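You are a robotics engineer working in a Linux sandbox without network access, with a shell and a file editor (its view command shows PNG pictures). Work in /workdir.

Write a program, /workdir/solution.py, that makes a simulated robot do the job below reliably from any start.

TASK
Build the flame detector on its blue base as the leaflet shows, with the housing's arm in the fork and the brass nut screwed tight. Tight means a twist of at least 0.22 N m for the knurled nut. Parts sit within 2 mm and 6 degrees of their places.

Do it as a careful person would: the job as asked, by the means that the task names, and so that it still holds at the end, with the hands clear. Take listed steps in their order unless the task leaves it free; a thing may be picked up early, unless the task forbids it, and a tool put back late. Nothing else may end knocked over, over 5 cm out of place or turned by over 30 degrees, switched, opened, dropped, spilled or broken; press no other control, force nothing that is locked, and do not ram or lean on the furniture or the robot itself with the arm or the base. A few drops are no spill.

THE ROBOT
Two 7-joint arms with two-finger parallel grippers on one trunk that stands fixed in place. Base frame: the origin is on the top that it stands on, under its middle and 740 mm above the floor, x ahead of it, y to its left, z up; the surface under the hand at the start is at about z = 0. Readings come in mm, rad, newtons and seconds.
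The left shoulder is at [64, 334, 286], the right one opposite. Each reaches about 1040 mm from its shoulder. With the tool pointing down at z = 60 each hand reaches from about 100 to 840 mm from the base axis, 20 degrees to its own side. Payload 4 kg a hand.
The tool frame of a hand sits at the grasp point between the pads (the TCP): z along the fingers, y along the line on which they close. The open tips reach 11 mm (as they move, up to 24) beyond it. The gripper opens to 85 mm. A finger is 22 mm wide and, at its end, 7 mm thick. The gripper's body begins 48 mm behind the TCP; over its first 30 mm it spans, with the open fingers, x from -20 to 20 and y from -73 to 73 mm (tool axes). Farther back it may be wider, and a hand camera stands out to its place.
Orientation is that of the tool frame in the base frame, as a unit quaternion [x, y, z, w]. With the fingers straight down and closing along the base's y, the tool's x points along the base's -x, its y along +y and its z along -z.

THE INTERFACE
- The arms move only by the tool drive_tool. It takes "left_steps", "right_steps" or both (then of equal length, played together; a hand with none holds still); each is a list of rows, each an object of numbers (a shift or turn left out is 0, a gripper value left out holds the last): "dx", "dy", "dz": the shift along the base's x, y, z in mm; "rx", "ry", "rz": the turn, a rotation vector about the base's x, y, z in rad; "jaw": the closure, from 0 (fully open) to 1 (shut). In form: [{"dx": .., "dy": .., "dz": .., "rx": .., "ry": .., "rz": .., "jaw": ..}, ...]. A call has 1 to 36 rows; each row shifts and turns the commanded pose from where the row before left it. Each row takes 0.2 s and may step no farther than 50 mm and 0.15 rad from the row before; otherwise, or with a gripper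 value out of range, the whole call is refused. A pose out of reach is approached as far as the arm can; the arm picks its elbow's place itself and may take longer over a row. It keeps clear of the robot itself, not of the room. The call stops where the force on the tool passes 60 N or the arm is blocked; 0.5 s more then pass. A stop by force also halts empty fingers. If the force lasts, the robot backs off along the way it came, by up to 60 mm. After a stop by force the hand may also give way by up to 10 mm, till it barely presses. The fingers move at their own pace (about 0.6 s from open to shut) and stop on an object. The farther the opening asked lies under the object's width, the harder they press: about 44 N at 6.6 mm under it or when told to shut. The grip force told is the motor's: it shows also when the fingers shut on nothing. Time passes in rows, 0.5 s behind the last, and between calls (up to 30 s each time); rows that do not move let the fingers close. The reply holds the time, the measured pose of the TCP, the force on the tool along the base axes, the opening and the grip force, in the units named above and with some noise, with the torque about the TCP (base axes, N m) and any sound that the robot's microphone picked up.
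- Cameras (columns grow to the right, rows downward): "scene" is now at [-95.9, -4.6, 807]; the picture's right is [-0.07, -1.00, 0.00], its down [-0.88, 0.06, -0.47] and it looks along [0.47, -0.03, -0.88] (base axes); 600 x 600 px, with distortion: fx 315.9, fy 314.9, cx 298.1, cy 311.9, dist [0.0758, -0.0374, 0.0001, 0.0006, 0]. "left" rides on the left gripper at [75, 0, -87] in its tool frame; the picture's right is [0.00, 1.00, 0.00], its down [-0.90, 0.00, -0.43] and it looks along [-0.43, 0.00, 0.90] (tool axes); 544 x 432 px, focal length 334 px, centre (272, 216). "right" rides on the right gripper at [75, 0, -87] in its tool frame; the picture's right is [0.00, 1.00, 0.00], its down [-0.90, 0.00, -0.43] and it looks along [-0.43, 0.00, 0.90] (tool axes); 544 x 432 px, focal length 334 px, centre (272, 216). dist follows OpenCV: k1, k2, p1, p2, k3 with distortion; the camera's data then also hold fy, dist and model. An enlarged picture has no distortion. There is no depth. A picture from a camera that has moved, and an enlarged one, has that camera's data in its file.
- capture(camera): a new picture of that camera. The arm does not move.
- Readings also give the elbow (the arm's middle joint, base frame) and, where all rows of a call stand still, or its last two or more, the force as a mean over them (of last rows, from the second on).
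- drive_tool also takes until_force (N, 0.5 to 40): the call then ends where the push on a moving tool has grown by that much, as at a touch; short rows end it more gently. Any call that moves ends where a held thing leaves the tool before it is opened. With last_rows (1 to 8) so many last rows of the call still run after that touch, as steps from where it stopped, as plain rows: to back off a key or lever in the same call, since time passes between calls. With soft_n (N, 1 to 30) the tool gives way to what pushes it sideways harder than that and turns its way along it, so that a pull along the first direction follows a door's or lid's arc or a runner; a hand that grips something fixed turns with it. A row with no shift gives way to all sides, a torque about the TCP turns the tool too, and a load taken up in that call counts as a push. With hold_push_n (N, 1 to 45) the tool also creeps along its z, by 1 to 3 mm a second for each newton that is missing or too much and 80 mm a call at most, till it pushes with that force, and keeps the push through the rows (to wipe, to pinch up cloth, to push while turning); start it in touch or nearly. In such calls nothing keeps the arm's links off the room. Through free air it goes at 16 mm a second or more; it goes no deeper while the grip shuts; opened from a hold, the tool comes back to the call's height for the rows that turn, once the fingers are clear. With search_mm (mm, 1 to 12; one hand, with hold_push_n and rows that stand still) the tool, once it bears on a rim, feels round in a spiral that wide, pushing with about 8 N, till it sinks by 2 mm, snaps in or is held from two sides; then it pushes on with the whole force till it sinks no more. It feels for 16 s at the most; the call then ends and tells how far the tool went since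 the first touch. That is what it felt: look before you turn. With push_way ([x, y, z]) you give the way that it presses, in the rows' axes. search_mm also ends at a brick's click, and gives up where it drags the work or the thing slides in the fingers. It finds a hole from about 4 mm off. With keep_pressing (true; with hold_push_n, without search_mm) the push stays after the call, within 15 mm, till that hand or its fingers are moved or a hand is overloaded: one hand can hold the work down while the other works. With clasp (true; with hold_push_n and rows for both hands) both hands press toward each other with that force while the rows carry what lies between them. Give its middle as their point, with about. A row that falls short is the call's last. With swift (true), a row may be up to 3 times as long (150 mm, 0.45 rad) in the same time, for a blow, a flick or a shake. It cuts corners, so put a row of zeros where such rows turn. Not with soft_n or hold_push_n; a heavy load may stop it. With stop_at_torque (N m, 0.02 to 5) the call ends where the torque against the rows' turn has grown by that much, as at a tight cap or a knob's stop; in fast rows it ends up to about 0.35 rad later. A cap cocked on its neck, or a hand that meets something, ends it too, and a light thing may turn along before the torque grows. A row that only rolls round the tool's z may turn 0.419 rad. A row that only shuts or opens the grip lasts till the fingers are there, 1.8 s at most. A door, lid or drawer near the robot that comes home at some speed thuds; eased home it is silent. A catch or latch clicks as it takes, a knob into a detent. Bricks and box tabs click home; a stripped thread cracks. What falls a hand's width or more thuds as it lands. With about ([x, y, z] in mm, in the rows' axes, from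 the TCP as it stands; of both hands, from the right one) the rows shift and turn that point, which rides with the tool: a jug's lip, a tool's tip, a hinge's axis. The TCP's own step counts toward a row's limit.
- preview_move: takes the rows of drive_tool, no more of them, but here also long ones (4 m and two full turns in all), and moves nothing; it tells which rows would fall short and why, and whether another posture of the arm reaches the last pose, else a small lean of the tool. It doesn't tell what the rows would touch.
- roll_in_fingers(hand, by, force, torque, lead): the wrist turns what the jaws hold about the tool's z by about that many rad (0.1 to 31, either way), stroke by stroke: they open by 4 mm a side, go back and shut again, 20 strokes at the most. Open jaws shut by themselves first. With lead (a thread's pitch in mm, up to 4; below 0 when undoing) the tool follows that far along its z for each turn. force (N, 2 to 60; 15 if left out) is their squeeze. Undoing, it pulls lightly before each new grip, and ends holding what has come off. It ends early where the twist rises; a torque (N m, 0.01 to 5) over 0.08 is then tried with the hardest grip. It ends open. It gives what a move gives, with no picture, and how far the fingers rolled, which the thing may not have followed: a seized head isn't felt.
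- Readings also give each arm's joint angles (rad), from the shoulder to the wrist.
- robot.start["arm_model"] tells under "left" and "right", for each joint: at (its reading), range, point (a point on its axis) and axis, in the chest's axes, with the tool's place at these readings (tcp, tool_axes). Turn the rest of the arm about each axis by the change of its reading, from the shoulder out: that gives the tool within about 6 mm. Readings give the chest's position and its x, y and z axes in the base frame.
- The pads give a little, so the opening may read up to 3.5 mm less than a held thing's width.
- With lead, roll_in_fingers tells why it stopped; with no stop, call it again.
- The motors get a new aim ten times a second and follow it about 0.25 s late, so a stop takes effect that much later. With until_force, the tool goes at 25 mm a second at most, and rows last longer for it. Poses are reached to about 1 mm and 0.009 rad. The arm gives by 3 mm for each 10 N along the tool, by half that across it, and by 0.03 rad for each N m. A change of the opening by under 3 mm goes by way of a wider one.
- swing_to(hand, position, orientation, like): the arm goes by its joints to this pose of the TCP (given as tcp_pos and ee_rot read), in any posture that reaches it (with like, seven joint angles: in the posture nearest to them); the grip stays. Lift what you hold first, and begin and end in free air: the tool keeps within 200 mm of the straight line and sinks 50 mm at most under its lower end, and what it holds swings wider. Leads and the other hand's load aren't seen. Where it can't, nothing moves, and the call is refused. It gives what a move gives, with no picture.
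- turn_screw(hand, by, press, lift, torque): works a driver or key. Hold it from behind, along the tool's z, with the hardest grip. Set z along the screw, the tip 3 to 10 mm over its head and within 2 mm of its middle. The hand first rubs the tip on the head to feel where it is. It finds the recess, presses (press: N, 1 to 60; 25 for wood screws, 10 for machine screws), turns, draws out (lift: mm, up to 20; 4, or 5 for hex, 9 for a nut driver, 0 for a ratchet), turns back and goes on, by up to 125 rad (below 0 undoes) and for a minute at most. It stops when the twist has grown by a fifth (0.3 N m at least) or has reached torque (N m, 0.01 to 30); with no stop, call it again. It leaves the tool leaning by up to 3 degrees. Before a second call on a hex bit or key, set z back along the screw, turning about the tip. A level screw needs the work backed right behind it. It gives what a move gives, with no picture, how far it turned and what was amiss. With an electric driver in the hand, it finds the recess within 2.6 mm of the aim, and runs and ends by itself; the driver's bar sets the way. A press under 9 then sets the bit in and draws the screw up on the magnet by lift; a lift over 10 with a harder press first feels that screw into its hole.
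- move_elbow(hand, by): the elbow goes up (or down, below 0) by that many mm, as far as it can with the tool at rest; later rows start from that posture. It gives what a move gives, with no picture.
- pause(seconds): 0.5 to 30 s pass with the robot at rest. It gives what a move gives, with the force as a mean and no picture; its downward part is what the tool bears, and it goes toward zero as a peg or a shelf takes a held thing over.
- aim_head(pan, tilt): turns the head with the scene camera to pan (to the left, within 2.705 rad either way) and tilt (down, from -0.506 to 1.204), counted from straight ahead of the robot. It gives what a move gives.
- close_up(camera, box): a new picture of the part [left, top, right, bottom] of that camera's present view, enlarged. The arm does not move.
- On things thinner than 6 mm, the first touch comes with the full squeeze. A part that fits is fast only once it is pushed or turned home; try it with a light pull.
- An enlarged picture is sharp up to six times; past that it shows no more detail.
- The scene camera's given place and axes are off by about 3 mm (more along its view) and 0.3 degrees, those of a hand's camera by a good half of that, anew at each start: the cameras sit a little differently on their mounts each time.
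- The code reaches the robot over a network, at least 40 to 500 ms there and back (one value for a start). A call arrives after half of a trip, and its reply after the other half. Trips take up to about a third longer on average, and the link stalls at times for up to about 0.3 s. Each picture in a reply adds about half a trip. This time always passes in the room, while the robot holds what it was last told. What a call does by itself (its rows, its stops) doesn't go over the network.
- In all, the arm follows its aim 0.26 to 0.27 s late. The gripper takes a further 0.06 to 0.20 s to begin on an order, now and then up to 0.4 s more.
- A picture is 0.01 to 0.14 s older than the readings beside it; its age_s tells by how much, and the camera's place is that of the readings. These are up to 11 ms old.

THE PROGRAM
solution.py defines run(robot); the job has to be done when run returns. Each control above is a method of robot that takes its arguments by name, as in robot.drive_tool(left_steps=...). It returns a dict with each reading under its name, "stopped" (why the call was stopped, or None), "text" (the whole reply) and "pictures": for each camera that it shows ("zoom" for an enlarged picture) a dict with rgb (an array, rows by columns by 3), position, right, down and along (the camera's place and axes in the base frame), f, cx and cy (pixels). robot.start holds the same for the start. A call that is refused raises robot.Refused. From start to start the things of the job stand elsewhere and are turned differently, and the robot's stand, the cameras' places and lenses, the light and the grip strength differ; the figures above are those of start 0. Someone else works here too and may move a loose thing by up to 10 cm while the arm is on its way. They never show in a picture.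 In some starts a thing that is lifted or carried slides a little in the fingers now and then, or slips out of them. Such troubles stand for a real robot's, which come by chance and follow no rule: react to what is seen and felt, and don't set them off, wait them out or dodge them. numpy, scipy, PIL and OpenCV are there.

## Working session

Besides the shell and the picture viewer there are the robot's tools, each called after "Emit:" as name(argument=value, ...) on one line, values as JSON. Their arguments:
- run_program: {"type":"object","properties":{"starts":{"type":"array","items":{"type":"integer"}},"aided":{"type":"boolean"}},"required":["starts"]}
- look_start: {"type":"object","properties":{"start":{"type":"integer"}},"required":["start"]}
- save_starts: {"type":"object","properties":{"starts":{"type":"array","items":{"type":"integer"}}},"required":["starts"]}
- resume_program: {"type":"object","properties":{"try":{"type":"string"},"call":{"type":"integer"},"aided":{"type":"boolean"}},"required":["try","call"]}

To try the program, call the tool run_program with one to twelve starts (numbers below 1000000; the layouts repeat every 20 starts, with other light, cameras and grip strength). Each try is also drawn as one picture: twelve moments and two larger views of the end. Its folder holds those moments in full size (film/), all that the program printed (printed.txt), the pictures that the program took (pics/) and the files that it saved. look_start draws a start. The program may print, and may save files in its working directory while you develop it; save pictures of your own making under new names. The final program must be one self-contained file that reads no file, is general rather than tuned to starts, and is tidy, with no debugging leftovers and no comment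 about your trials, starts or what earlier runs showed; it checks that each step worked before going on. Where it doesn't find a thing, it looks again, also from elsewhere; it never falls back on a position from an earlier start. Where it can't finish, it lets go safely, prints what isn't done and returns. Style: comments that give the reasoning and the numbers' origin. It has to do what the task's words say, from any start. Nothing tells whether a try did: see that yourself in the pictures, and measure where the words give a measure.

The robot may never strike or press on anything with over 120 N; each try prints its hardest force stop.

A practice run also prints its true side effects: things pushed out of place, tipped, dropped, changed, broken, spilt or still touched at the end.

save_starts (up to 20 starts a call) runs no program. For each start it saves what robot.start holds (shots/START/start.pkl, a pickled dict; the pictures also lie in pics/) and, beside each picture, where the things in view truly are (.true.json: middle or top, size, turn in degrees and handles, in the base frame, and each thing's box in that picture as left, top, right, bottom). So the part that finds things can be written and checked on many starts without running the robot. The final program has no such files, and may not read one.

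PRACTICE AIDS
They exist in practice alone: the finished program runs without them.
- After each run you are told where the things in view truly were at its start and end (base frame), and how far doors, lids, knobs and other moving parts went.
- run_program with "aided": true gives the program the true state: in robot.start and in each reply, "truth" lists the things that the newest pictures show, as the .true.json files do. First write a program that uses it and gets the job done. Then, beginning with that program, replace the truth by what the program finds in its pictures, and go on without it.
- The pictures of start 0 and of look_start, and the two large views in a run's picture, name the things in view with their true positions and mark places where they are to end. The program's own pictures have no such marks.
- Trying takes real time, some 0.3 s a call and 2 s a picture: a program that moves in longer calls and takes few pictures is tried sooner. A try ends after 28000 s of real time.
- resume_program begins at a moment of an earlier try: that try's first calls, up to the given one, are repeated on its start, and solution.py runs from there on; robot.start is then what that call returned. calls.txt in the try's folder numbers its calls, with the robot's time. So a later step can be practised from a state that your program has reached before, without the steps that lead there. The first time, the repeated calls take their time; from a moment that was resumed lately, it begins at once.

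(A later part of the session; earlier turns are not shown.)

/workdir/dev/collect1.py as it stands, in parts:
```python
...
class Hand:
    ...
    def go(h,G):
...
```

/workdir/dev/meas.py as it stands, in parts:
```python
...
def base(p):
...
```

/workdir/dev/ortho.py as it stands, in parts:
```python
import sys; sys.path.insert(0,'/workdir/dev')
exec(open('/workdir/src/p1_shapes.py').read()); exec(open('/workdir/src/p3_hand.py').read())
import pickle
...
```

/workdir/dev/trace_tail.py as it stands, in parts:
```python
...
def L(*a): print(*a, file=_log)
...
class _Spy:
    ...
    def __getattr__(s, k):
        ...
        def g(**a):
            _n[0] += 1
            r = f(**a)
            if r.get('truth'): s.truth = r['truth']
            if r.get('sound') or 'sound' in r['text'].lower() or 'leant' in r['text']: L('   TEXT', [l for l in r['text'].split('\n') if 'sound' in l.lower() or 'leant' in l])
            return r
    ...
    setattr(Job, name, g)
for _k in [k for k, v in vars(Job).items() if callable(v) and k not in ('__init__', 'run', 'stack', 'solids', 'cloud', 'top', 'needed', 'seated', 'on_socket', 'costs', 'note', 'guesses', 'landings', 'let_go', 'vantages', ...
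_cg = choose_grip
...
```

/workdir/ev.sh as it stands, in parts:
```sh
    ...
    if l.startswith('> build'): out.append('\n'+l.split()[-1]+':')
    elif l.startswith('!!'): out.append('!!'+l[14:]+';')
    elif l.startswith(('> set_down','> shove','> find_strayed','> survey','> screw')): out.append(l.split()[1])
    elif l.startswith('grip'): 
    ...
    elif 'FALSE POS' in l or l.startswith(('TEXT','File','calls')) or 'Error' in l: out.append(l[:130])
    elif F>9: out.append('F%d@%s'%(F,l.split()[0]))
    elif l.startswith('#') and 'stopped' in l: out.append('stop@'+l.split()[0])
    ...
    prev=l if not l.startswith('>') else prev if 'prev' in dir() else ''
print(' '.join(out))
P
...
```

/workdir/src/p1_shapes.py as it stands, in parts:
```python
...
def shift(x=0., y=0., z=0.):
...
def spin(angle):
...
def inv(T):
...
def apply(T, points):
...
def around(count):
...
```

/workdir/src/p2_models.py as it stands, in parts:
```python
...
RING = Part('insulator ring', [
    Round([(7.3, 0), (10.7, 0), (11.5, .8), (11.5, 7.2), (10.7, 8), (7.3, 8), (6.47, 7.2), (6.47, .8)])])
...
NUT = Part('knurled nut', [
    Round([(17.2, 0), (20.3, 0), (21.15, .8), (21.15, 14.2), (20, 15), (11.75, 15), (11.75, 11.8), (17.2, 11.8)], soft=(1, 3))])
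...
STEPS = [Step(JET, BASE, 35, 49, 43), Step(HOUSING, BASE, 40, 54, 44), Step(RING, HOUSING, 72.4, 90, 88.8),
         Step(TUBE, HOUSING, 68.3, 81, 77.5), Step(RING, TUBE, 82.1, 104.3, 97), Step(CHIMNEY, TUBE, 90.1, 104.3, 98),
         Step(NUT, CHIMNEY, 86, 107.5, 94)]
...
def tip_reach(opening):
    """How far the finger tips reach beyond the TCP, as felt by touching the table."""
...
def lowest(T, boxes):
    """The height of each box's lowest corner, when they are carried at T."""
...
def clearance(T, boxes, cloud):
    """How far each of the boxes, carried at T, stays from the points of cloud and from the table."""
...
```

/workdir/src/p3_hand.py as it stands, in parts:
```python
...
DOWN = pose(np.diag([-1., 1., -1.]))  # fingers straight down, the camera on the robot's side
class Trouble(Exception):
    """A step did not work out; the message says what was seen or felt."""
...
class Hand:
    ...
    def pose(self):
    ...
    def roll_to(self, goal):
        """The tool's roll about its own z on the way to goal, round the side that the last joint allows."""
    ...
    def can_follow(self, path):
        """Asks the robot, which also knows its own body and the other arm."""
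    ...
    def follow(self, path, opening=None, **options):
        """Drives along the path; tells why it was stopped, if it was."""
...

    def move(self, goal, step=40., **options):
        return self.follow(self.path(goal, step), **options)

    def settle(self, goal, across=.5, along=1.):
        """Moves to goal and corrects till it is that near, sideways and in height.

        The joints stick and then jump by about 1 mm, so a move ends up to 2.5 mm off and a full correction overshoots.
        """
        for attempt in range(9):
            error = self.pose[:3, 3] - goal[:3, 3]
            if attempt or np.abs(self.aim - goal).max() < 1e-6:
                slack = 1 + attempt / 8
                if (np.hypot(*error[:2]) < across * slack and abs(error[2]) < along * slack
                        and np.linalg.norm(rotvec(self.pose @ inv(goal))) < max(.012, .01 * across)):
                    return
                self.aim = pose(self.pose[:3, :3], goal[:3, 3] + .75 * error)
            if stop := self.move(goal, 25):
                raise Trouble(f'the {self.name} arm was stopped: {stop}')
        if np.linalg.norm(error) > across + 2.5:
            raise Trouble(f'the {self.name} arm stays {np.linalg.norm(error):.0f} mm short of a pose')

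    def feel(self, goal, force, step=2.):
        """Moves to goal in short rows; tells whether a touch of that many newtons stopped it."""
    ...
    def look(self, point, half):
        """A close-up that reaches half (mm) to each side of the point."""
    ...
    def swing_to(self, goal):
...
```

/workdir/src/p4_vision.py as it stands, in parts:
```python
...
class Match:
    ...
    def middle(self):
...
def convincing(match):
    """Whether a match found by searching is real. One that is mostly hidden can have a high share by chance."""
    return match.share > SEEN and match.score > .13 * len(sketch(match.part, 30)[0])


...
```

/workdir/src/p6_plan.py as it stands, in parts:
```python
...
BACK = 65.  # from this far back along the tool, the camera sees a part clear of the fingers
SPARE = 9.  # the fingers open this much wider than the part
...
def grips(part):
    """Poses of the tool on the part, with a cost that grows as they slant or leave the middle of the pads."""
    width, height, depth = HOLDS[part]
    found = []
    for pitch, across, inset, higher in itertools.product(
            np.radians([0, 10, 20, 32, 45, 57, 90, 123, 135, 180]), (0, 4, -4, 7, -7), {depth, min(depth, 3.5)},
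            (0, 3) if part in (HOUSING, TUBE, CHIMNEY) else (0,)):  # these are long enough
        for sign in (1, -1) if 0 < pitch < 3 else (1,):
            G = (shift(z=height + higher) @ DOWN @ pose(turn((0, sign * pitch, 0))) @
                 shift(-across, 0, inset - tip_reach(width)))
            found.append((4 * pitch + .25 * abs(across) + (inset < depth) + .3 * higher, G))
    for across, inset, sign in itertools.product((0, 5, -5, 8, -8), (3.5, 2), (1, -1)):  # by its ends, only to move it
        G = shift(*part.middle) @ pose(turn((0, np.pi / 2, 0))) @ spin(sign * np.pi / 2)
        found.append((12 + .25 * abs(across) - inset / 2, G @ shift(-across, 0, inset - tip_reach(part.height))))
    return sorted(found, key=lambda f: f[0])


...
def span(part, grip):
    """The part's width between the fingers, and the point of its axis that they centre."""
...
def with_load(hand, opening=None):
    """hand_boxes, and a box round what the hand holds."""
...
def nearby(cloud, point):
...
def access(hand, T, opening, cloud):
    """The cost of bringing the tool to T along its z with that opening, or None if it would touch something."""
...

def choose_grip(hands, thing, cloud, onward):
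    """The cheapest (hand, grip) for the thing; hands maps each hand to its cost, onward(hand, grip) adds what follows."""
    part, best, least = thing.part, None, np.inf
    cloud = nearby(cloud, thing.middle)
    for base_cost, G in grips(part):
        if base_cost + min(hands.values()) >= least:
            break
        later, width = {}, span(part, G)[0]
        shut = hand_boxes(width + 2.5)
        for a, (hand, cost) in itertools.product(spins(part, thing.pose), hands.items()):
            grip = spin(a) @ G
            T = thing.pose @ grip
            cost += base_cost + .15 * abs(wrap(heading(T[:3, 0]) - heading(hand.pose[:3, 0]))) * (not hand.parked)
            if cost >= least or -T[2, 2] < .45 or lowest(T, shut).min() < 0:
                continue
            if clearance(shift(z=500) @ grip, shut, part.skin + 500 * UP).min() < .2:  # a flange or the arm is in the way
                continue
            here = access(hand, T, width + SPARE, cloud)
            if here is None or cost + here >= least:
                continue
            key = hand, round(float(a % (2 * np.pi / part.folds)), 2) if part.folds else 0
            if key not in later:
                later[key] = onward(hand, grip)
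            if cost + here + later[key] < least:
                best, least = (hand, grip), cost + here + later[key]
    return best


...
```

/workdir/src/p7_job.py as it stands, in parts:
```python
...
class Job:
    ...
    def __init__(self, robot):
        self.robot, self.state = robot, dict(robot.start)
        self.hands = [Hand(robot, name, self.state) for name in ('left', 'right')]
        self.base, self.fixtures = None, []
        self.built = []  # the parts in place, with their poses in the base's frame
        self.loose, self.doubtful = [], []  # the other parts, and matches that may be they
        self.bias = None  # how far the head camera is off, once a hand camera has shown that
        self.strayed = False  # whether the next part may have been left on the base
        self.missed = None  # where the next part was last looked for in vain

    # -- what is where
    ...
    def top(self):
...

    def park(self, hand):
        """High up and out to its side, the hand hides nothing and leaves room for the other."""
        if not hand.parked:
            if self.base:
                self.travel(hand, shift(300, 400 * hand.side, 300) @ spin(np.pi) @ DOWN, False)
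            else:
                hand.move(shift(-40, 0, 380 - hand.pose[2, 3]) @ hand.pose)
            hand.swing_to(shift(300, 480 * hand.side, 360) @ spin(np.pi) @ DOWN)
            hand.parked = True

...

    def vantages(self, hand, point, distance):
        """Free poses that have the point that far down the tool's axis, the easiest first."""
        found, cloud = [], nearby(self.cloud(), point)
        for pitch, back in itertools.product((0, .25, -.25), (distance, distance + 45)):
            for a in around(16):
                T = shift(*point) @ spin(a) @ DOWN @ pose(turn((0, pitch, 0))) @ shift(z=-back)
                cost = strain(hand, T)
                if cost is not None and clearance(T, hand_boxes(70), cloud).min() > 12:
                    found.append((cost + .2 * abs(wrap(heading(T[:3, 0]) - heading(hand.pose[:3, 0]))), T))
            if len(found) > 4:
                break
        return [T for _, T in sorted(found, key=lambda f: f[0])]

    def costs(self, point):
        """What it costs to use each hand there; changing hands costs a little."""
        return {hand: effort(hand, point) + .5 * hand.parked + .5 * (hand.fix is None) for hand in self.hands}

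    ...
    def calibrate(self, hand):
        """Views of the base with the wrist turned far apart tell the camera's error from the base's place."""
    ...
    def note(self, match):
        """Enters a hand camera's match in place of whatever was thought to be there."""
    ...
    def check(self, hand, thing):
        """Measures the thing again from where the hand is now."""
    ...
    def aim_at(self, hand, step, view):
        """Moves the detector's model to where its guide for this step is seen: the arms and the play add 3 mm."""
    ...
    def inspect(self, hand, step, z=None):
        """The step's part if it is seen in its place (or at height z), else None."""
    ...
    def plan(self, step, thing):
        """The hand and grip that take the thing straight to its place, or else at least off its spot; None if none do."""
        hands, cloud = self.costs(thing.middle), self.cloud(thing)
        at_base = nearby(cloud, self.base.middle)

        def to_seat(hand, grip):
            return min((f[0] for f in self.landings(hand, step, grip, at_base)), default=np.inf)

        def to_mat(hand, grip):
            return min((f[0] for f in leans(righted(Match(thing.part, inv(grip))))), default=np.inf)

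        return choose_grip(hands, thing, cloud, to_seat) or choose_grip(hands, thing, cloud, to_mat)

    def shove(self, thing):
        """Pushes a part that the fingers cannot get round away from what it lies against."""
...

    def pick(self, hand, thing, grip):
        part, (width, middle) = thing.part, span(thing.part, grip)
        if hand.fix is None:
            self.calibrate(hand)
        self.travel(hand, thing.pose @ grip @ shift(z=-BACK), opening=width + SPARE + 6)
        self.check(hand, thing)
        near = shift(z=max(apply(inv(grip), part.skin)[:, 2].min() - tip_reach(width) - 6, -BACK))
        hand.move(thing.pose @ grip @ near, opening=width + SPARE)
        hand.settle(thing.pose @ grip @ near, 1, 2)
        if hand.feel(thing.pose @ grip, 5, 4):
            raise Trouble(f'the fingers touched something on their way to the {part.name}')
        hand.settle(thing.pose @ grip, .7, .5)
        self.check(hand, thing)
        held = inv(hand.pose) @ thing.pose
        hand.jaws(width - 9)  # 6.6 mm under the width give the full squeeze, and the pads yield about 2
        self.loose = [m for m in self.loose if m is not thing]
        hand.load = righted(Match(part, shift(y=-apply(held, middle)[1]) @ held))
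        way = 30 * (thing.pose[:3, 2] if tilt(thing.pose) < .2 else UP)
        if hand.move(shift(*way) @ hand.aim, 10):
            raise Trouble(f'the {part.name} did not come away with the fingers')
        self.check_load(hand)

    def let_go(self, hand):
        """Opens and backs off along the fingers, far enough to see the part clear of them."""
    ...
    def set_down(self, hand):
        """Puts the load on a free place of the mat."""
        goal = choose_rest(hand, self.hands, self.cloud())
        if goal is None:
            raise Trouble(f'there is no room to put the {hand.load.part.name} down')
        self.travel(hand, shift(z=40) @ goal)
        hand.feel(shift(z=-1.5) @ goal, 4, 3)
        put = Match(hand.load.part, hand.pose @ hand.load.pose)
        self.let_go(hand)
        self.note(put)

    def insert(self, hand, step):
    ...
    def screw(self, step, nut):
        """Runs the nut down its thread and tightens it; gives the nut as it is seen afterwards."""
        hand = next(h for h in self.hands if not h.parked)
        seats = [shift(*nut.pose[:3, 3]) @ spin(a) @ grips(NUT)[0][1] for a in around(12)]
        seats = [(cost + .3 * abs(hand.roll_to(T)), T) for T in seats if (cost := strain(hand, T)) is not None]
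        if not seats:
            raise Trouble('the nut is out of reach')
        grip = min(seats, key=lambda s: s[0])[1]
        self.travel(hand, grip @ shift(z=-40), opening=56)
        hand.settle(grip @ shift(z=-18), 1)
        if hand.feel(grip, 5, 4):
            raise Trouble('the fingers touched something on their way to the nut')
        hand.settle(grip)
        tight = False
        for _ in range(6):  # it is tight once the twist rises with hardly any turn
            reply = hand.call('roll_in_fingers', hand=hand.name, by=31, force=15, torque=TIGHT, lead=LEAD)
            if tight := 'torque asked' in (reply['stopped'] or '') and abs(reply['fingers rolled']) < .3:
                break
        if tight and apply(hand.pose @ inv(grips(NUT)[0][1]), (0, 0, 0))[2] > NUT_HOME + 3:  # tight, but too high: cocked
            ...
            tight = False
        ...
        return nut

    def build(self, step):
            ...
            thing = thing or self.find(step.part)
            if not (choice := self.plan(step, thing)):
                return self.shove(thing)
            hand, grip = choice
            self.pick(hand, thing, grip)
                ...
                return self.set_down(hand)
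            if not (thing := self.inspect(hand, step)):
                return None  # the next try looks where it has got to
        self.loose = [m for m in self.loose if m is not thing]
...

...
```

```bash
cd /workdir && python3 - <<'E'
p='src/p4_vision.py'; s=open(p).read()
s=s.replace("match.score > .13 * len","match.score > .25 * len")
open(p,'w').write(s)
p='src/p6_plan.py'; s=open(p).read()
s=s.replace("found.append((4 * pitch + .25","found.append((4 * pitch + (pitch > 0) + .25")
s=s.replace('''def choose_grip(hands, thing, cloud, onward):
    """The cheapest (hand, grip) for the thing; hands maps each hand to its cost, onward(hand, grip) adds what follows."""''',
'''def choose_grip(hands, thing, cloud, onward, tried):
    """The cheapest (hand, grip) for the thing, or None.

    hands maps each hand to its cost, and onward(hand, grip) is the cost of what follows. Each (hand, pose) in tried
    makes poses like it dearer, so that a grip that failed is not repeated.
    """''')
s=s.replace("""            if cost >= least or -T[2, 2] < .45""","""            cost += sum(3 + 3 * (h is hand) for h, S in tried
                        if np.linalg.norm(S[:3, 3] - T[:3, 3]) < 20 and abs(S[:3, 1] @ T[:3, 1]) > .93)
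            if cost >= least or -T[2, 2] < .45""")
open(p,'w').write(s)
p='src/p7_job.py'; s=open(p).read()
def sub(a,b,new):
    global s
    i=s.index(a); j=s.index(b,i) if b else len(s)
    s=s[:i]+new+s[j:]
s=s.replace("""        self.missed = None  # where""","""        self.tried = []  # hands and poses with which the next part was gone for
        self.missed = None  # where""")
sub("    def park(","    def vantages(",'''    def route(self, hand, goal, opening=None):
        """The lowest path to goal that clears everything and that the arm can follow, or None."""
        start = hand.aim = hand.pose
        roll, cloud = hand.roll_to(goal), self.cloud()
        boxes = with_load(hand, max(hand.opening, opening or 0))
        need = np.minimum(14, np.minimum(clearance(start, boxes, cloud), clearance(goal, boxes, cloud)) - 1.5)

        def raised(T, height):  # it passes over the detector even if someone has moved that by 100 mm
            over = self.top() + 8 - max(0, np.linalg.norm((T - self.base.pose)[:2, 3]) - 170) / 2
            return shift(z=max(0, max(height, over) - lowest(T, boxes).min())) @ T

        hubs = [(x, y) for x in (260, 180) for y in ((start[1, 3] + goal[1, 3]) / 2, 0)] + [(380, start[1, 3])]
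        for hub, height in itertools.product([None, *hubs], (66, 100, 135, 180, 270)):  # 66 passes over any loose part
            first, last = raised(start, height), raised(goal, height)
            between = hand.path(last, 30, first, roll)
            if hub:
                share = 1 - np.abs(np.linspace(-1, 1, len(between) + 1))[1:]
                bend = np.r_[hub - (first[:2, 3] + last[:2, 3]) / 2, 0]
                between = [shift(*bend * s) @ T for s, T in zip(share, between)]
            path = [start]
            for T in [first, *(raised(T, height) for T in between), goal]:
                path += hand.path(T, 35, path[-1]) if np.abs(T - path[-1]).max() > 1e-6 else []
            if all((clearance(T, boxes, cloud) >= need).all() for T in path[:0:-1]) and hand.can_follow(path[1:]):
                return path[1:]
        return None

    def park(self, hand):
        """High up and out to its side, the hand hides nothing and leaves room for the other."""
        if hand.parked:
            return
        here = hand.pose
        goals = [shift(300, 400 * hand.side, 300) @ spin(np.pi) @ DOWN]
        goals += [pose(here[:3, :3], (x, here[1, 3], 340)) for x in (np.clip(here[0, 3], 200, 380), 300)]
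        if not self.base:  # at the start the hands are high above the table already
            hand.go(hand.path(shift(-40, 0, 380 - here[2, 3]) @ here))
        elif (path := next((p for goal in goals if (p := self.route(hand, goal)) is not None), None)) is not None:
            hand.go(path)
        else:
            raise Trouble(f'the {hand.name} hand has no clear way up')
        hand.swing_to(shift(300, 480 * hand.side, 360) @ spin(np.pi) @ DOWN)
        hand.parked = True

    def travel(self, hand, goal, opening=None):
        """Parks the other hand and takes this one to goal, if need be by way of its own park, which unwinds the arm."""
        for other in self.hands:
            if other is not hand:
                self.park(other)
        if (path := self.route(hand, goal, opening)) is None and not hand.parked:
            self.park(hand)
            path = self.route(hand, goal, opening)
        if path is None:
            raise Trouble(f'the {hand.name} hand has no clear way')
        hand.parked = False
        hand.go(path, opening)
        hand.settle(goal, 3, 3)

''')
s=s.replace("return choose_grip(hands, thing, cloud, to_seat) or choose_grip(hands, thing, cloud, to_mat)",
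"""return (len(self.tried) % 4 < 3 and choose_grip(hands, thing, cloud, to_seat, self.tried) or
                choose_grip(hands, thing, cloud, to_mat, self.tried))""")
sub("    def pick(","        held = inv(hand.pose) @ thing.pose",'''    def press(self, step):
        """A ring that is let go in the housing's mouth may cock there; the finger tips push it down level with the rim."""
        hand, opening = next(h for h in self.hands if not h.parked), 14.5  # they pass the tube and bear on the ring
        rim = self.base.pose @ shift(z=STEPS[2].entry + tip_reach(opening))
        goal = self.easiest(hand, [rim @ spin(a) @ DOWN for a in around(12)])
        self.travel(hand, shift(z=30) @ goal, opening)
        self.aim_at(hand, step, hand.look(apply(rim, (0, 0, -20)), 35))
        goal[:2, 3] = self.base.pose[:2, 3]
        hand.settle(shift(z=18) @ goal)
        hand.feel(shift(z=-1) @ goal, 6, 1.5)
        self.let_go(hand)

    def pick(self, hand, thing, grip):
        part, (width, middle) = thing.part, span(thing.part, grip)
        self.tried.append((hand, thing.pose @ grip))
        if hand.fix is None:
            self.calibrate(hand)
        self.travel(hand, thing.pose @ grip @ shift(z=-BACK), width + SPARE + 6)
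        self.check(hand, thing)
        near = shift(z=max(apply(inv(grip), part.skin)[:, 2].min() - tip_reach(width) - 6, -BACK))
        hand.move(thing.pose @ grip @ near, opening=width + SPARE)
        hand.settle(thing.pose @ grip @ near, 1, 2)
        for _ in range(3):  # the nearest view is the best, so the grip follows it
            goal = thing.pose @ grip
            if hand.feel(goal, 5, 4):
                raise Trouble(f'the fingers touched something on their way to the {part.name}')
            hand.settle(goal, .7, .5)
            self.check(hand, thing)
            if np.linalg.norm((thing.pose @ grip - goal)[:3, 3]) < 1.8:
                break
''')
s=s.replace('''    def costs(self, point):''','''    def easiest(self, hand, poses):
        """Of poses that serve alike, the one that strains the arm least and is nearest."""
        costs = [(cost + .3 * abs(hand.roll_to(T)), T) for T in poses
                 if (cost := access(hand, shift(z=25) @ T, 50, nearby(self.cloud(), T[:3, 3]))) is not None]
        if not costs:
            raise Trouble(f'the {hand.name} hand cannot get over the detector')
        return min(costs, key=lambda c: c[0])[1]

    def costs(self, point):''')
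sub("        seats = [shift(*nut.pose[:3, 3])","        self.travel(hand, grip @ shift(z=-40)","        grip = self.easiest(hand, [shift(*nut.pose[:3, 3]) @ spin(a) @ grips(NUT)[0][1] for a in around(12)])\n")
s=s.replace("""            if not (choice := self.plan(step, thing)):
                return self.shove(thing)
""","""            if not (choice := self.plan(step, thing)):
                return self.press(step) if step.part is RING and thing.middle[2] > 70 else self.shove(thing)
""")
s=s.replace("""            if not (thing := self.inspect(hand, step)):
                return None""","""            if not (thing := self.inspect(hand, step)) and step.part is RING:
                self.press(step)
                thing = self.inspect(hand, step)
            if not thing:
                return None""")
s=s.replace("""        self.strayed = False

    def recover""","""        self.strayed, self.tried = False, []

    def recover""")
s=s.replace("""        self.note(put)""","""        self.note(put)
        self.tried = []""")
s=s.replace("""        if hand.move(shift(*way) @ hand.aim, 10):
            raise Trouble(f'the {part.name} did not come away with the fingers')
""","""        hand.go(hand.path(shift(*way) @ hand.aim, 10))
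""")
open(p,'w').write(s)
p='src/p3_hand.py'; s=open(p).read()
s=s.replace('''    def move(self, goal''','''    def go(self, path, opening=None):
        """Drives along a path on which nothing should stop it."""
        if stop := self.follow(path, opening):
            raise Trouble(f'the {self.name} arm was {stop}')

    def move(self, goal''')
s=s.replace("""            if stop := self.move(goal, 25):
                raise Trouble(f'the {self.name} arm was stopped: {stop}')
""","""            self.go(self.path(goal, 25))
""")
open(p,'w').write(s)
p='dev/trace_tail.py'; s=open(p).read()
s=s.replace("'top', 'needed',","'top', 'needed', 'route', 'easiest',")
s=s.replace("            if r.get('truth')","            if k == 'preview_move' and 'fall short' in r['text']: L('   PREVIEW', r['text'][:230].replace('\\n', ' '))\n            if r.get('truth')")
open(p,'w').write(s)
s=open('ev.sh').read()
s=s.replace("'> shove',","'> shove','> press',").replace("    elif F>9","    elif l.startswith('PREVIEW'): out.append('pv') if out[-1]!='pv' else 0\n    elif F>9").replace("out.append('!!'+l[14:]+';')","out.append('!!'+re.sub('stopped in row|; the commanded.*|the |arm was ','',l[14:])+';')").replace("print(' '.join(out))","print(' '.join(out).replace(' \\n',' | '))")
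open('ev.sh','w').write(s)
E
./mk.sh dev/trace_tail.py
```

```text
(no output)
```

Emit:
run_program(starts=[4,7,8,19])

```text
start 4: the program ran to its end; ended at 458 s after 251 calls; force stops 0; side effects: none; picture: runs/018_start4/film.png
truly, at the start (base frame, mm): detector base middle [282.0, -96.0, 33.0], turned -106.0 degrees; flame jet middle [372.0, 30.0, 26.0], turned -22.0 degrees; collector housing middle [278.0, 105.0, 33.0], turned -90.0 degrees; insulator ring middle [330.0, -281.0, 12.0], turned -41.0 degrees; collector tube middle [412.0, -128.0, 18.0], turned -172.0 degrees; insulator ring middle [258.0, -369.0, 9.0], turned -177.0 degrees; castle chimney middle [410.0, -23.0, 15.0], turned 161.0 degrees; knurled nut middle [462.0, 147.0, 8.0], turned -150.0 degrees; flame detector leaflet middle [555.0, -124.0, 133.0], turned -92.0 degrees; detector small parts board middle [309.0, -291.0, 11.0], turned -92.0 degrees; detector metal parts board middle [310.0, 100.0, 4.0], turned -90.0 degrees; green wipes box middle [580.0, 285.0, 40.0], turned -82.0 degrees; purple glove carton middle [580.0, -485.0, 35.0], turned -96.0 degrees
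truly, at the end (base frame, mm): detector base middle [282.0, -96.0, 33.0], turned -106.0 degrees; flame jet middle [282.0, -96.0, 53.0], turned -48.0 degrees; collector housing middle [277.0, -116.0, 65.0], turned -106.0 degrees; collector tube middle [282.0, -96.0, 86.0], turned -174.0 degrees; castle chimney middle [283.0, -96.0, 104.0], turned 163.0 degrees; knurled nut middle [283.0, -96.0, 89.0], turned 148.0 degrees; centrifuge stop key middle [451.0, 704.0, 166.0], slid to -0.0 (shut 0.0, open 2.0); centrifuge start key middle [451.0, 744.0, 166.0], slid to -0.0 (shut 0.0, open 2.0); detector small parts board middle [309.0, -291.0, 11.0], turned -92.0 degrees; purple glove carton middle [580.0, -485.0, 35.0], turned -96.0 degrees; centrifuge lid middle [598.0, 800.0, 328.0], turned to -0.0 degrees (shut 0.0, open 98.0)
truly, parts that move: centrifuge stop key slides from 0 (shut) to 2 (open) mm: -0 at the start, -0 to -0 on the way, -0 at the end; centrifuge start key slides from 0 (shut) to 2 (open) mm: -0 at the start, -0 to -0 on the way, -0 at the end; centrifuge lid turns from 0 (shut) to 98 (open) degrees: -0 at the start, -0 to -0 on the way, -0 at the end
The detector is built and its nut is tight.

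start 7: the program ran to its end; ended at 653 s after 437 calls; force stops 0; side effects: none; picture: runs/018_start7/film.png
truly, at the start (base frame, mm): detector base middle [270.0, 71.0, 33.0], turned 16.0 degrees; flame jet middle [332.0, -203.0, 26.0], turned 73.0 degrees; collector housing middle [228.0, 254.0, 33.0], turned -90.0 degrees; insulator ring middle [260.0, -40.0, 4.0], turned 8.0 degrees; collector tube middle [296.0, -273.0, 9.0], turned -6.0 degrees; insulator ring middle [241.0, -158.0, 12.0], turned 147.0 degrees; castle chimney middle [381.0, 251.0, 15.0], turned 97.0 degrees; knurled nut middle [353.0, 316.0, 12.0], turned -92.0 degrees; green wipes box middle [530.0, 435.0, 40.0], turned -82.0 degrees; flame detector leaflet middle [528.0, 48.0, 133.0], turned -89.0 degrees; detector small parts board middle [248.0, -161.0, 11.0], turned -90.0 degrees; purple glove carton middle [530.0, -335.0, 35.0], turned -96.0 degrees; detector metal parts board middle [260.0, 250.0, 4.0], turned -90.0 degrees
truly, at the end (base frame, mm): detector base middle [270.0, 71.0, 33.0], turned 16.0 degrees; collector housing middle [290.0, 78.0, 65.0], turned 17.0 degrees; collector tube middle [271.0, 71.0, 86.0], turned -153.0 degrees; castle chimney middle [270.0, 71.0, 104.0], turned -164.0 degrees; knurled nut middle [270.0, 72.0, 89.0], turned -124.0 degrees; green wipes box middle [530.0, 435.0, 40.0], turned -82.0 degrees; purple glove carton middle [530.0, -335.0, 35.0], turned -96.0 degrees; detector metal parts board middle [260.0, 250.0, 4.0], turned -90.0 degrees
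The detector is built and its nut is tight.

start 8: the program ran to its end; ended at 710 s after 482 calls; force stops 0; side effects: none; picture: runs/018_start8/film.png
truly, at the start (base frame, mm): detector base middle [178.0, -27.0, 33.0], turned -93.0 degrees; flame jet middle [39.0, 69.0, 18.0], turned -21.0 degrees; collector housing middle [178.0, 205.0, 33.0], turned -90.0 degrees; insulator ring middle [86.0, 33.0, 4.0], turned -7.0 degrees; collector tube middle [188.0, -289.0, 18.0], turned -52.0 degrees; insulator ring middle [424.0, -248.0, 4.0], turned 58.0 degrees; castle chimney middle [313.0, 34.0, 15.0], turned -156.0 degrees; knurled nut middle [343.0, 291.0, 8.0], turned 77.0 degrees; flame detector leaflet middle [459.0, 25.0, 133.0], turned -86.0 degrees; purple glove carton middle [480.0, -385.0, 35.0], turned -96.0 degrees; detector small parts board middle [210.0, -200.0, 11.0], turned -90.0 degrees; green wipes box middle [480.0, 385.0, 40.0], turned -82.0 degrees; detector metal parts board middle [210.0, 200.0, 4.0], turned -90.0 degrees
truly, at the end (base frame, mm): detector base middle [178.0, -27.0, 33.0], turned -93.0 degrees; collector housing middle [178.0, -47.0, 65.0], turned -93.0 degrees; collector tube middle [180.0, -27.0, 86.0], turned -53.0 degrees; castle chimney middle [179.0, -26.0, 104.0], turned -95.0 degrees; knurled nut middle [179.0, -27.0, 89.0], turned 19.0 degrees; green wipes box middle [480.0, 385.0, 40.0], turned -82.0 degrees; centrifuge stop key middle [351.0, 804.0, 166.0], slid to -0.0 (shut 0.0, open 2.0); purple glove carton middle [480.0, -385.0, 35.0], turned -96.0 degrees
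truly, parts that move: centrifuge stop key slides from 0 (shut) to 2 (open) mm: -0 at the start, -0 to -0 on the way, -0 at the end
The detector is built and its nut is tight.

start 19: the program ran to its end; ended at 1226 s after 725 calls; force stops 0; side effects: none; picture: runs/018_start19/film.png
truly, at the start (base frame, mm): detector base middle [252.0, 99.0, 33.0], turned -96.0 degrees; flame jet middle [315.0, -208.0, 6.0], turned 95.0 degrees; collector housing middle [429.0, 359.0, 23.0], turned -42.0 degrees; insulator ring middle [263.0, -216.0, 4.0], turned 175.0 degrees; collector tube middle [428.0, 38.0, 18.0], turned 38.0 degrees; insulator ring middle [302.0, -6.0, 4.0], turned -87.0 degrees; castle chimney middle [190.0, 216.0, 15.0], turned 132.0 degrees; knurled nut middle [420.0, 210.0, 8.0], turned -12.0 degrees; flame detector leaflet middle [573.0, 82.0, 133.0], turned -87.0 degrees; green wipes box middle [580.0, 485.0, 40.0], turned -82.0 degrees; detector small parts board middle [310.0, -100.0, 11.0], turned -90.0 degrees; detector metal parts board middle [310.0, 300.0, 4.0], turned -90.0 degrees; centrifuge stop key middle [452.0, 904.0, 166.0], slid to -0.0 (shut 0.0, open 2.0)
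truly, at the end (base frame, mm): detector base middle [252.0, 100.0, 33.0], turned -97.0 degrees; collector housing middle [250.0, 79.0, 65.0], turned -97.0 degrees; collector tube middle [253.0, 100.0, 86.0], turned 30.0 degrees; castle chimney middle [253.0, 100.0, 104.0], turned 169.0 degrees; knurled nut middle [252.0, 99.0, 89.0], turned -49.0 degrees; detector metal parts board middle [310.0, 300.0, 4.0], turned -90.0 degrees; green wipes box middle [580.0, 485.0, 40.0], turned -82.0 degrees
truly, parts that move: centrifuge stop key slides from 0 (shut) to 2 (open) mm: -0 at the start, -0 to -0 on the way, -0 at the end
The detector is built and its nut is tight.
```

```bash
cd /workdir; cp -r src src_018; ./ev.sh 018 | cut -c1-1500
```

```text
== /workdir/runs/018_start19
survey | jet: none r90/30 set_down stop@#43 | jet: none r90/0 stop@#59 !!pick right  4 (right hand): held thing left tool; survey | jet: none r90/1 set_down stop@#95 | jet: none r90/4 stop@#111 stop@#112 !!pick right  1 (right hand): held thing left tool; survey | jet: none r90/1 set_down stop@#148 | jet: none r90/4 set_down stop@#169 | jet: none r90/2 set_down stop@#188 | jet: none r90/4 !!check_load flame jet is not in fingers; survey | jet: none r90/0 set_down stop@#238 | jet: none r90/5 v40:chec0.75/4.4 set_down | jet: none r90/2 !!check_load flame jet is not in fingers; survey | jet: none r90/15 set_down | jet: none r90/4 set_down stop@#329 | jet: none r90/2 set_down stop@#350 | jet: none r90/2 v60:chec0.70/3.3 v61:chec0.74/4.2 set_down stop@#370 | jet: none r90/1 !!check_load flame jet is not in fingers; survey | jet: none r90/0 set_down stop@#421 | jet: none r90/4 !!check_load flame jet is not in fingers; survey | jet: none r90/0 set_down stop@#472 | jet: none r90/2 set_down stop@#491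 !!travel right  4 (right hand): held thing left tool; survey | jet: r45/42 F10@#535 F11@#536 | housing: l0/16 v98:held0.56/0.6 | ring: l10/10 | tube: l0/0 | ring: l0/0 | chimney: r0/0 v132:aim_0.57/0.7 | nut: l0/0 screw r16.5 r2.49 r0.03 calls 725 cpu 250.745834929
== /workdir/runs/018_start4
survey | jet: l0/0 | housing: l0/0 v15:chec0.57/0.2 stop@#86 | ring: r10/26 | tube: r0/0 | ring: r0/0 | chimney: r0/0 | nut: l0/0 stop@#233 screw r17.8 r1.22 r0.19 calls 251 cpu 53.882577421
== /workdir/runs/018_start7
survey | jet: r0/0 v9:held0.65/5.6 stop@#60 stop@#68 stop@#81 stop@#93 !!insert flame jet does not go in; set_down survey | jet: find_strayed v18:insp0.22/0.8 r0/0 stop@#149 | housing: r0/0 | ring: r10/10 | tube: none r57/20 set_down stop@#240 | tube: l45/57 | ring: l0/0 stop@#308 | chimney: l0/0 v76:aim_0.40/4.1 !!aim_at base is not where it was; set_down stop@#345 survey | chimney: find_strayed v77:insp0.36/4.4 l0/0 | nut: l0/14 screw r17.9 r0.75 r0.03 calls 437 cpu 111.183657156
== /workdir/runs/018_start8
survey | jet: r45/45 v9:held0.43/0.7 !!check_load flame jet cannot be made out in fingers; set_down stop@#47 survey | jet: find_strayed v10:insp0.20/1.3 r0/0 | housing: r0/0 stop@#116 | ring: r10/10 | tube: l0/0 | ring: !!find insulator ring is not where it was seen; survey | ring: l20/20 !!travel left hand has no clear way up; set_down !!travel left hand has no clear way up; set_down stop@#232 survey | ring: find_strayed v55:insp0.36/0.8 r0/0 v62:insp0.74/4.7 press v63:aim_0.53/0.6 | chimney: r0/0 stop@#310 v73:aim_0.46/1.3 stop@#318 v75:aim_0.22/0.9 !!aim_at base is not where it was; set_down stop@#326 survey | chimney: find_strayed v76:insp0.34/4.6 r0/0 v79:chec0.04/0.5 !!check castle chimney is no longer where it was seen; survey | chimney: r0/0 | nut: l0/0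 v93:aim_0.56/0.8 stop@#432 screw r17.9 r1.27 r0.01 pv calls 482 cpu 174.712204782
```

```bash
cd /workdir && ls && wc -l src/*.py && cat mk.sh ev.sh lg.sh
```

```text
all_truth.txt
dev
ev.sh
lg.sh
m.png
m2.png
m_scene.png
mk.sh
o1.txt
o2.txt
pics
runs
shots
solution.py
src
src_018
start0
  196 src/p1_shapes.py
  124 src/p2_models.py
  191 src/p3_hand.py
  368 src/p4_vision.py
  117 src/p5_survey.py
  201 src/p6_plan.py
  513 src/p7_job.py
 1710 total
#!/bin/sh
# mk.sh [tail files]: builds solution.py from src/ (and development tails)
cd /workdir; cat src/p*.py "$@" > solution.py; python3 -c "import ast;ast.parse(open('solution.py').read())"
#!/bin/sh
# ev.sh RUNDIR-prefix: events only (troubles, steps, big forces, stops)
for d in /workdir/runs/$1*; do echo "== $d"; python3 - $d <<'P'
import sys,re
out=[]
for l in open(sys.argv[1]+'/log.txt'):
    l=re.sub(r' +',' ',l.strip()).replace('[ ','[')
    f=re.search(r'F \[([^\]]*)\]',l); F=max(abs(float(x)) for x in f.group(1).split()) if f else 0
    if l.startswith('> build'): out.append('\n'+l.split()[-1]+':')
    elif l.startswith('!!'): out.append('!!'+re.sub('stopped in row|; the commanded.*|the |arm was ','',l[14:])+';')
    elif l.startswith(('> set_down','> shove','> press','> find_strayed','> survey','> screw')): out.append(l.split()[1])
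    elif l.startswith('grip'): 
        m=re.search(r"'(\w)\w+', '\[.*?\] t([\d.]+).*\] t([\d.]+)",l); out.append('%s%d/%d'%(m.group(1),float(m.group(2)),float(m.group(3))) if m else 'none')
    elif 'FALSE POS' in l or l.startswith(('TEXT','File','calls')) or 'Error' in l: out.append(l[:130])
    elif l.startswith('PREVIEW'): out.append('pv') if out[-1]!='pv' else 0
    elif F>9: out.append('F%d@%s'%(F,l.split()[0]))
    elif l.startswith('#') and 'stopped' in l: out.append('stop@'+l.split()[0])
    elif 'fingers rolled:' in l: out.append('r'+l.split()[2][:4])
    elif re.match(r'v\d+ (inspect|held|aim_at|check)',l):
        sh=float(re.search(r'sh ([\d.]+)',l).group(1)); mv=max(abs(float(x)) for x in re.search(r'moved \[([^\]]*)',l).group(1).split())
        if 'false test' not in prev and (sh<.58 or mv>3): out.append('%s:%s%.2f/%.1f'%(l.split()[0],l.split()[1][:4],sh,mv))
    prev=l if not l.startswith('>') else prev if 'prev' in dir() else ''
print(' '.join(out).replace(' \n',' | '))
P
done
#!/bin/sh
# lg.sh RUN [from pattern]: compact log; V=1 keeps settle lines
sed -n "/${2:-.}/,\$p" $(ls -d /workdir/runs/$1* | head -1)/log.txt | grep -v "${V:+^NOTHING}${V:-settle x\|^    load\|spot_base\| swing \|^> find\|^> inspect\|^> plan\|cpu [0-9]*)$}" | sed 's/\[ */[/g; s/ *\]/]/g; s/  */ /g; s/\. / /g; s/{.until_force.: \([0-9]*\)}/uf\1/; s/ drive n/ n/; s/ q3 [-0-9.]* q7 [-0-9.]*//; s/ rot [0-9.]*//' | cut -c1-${W:-170}
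```

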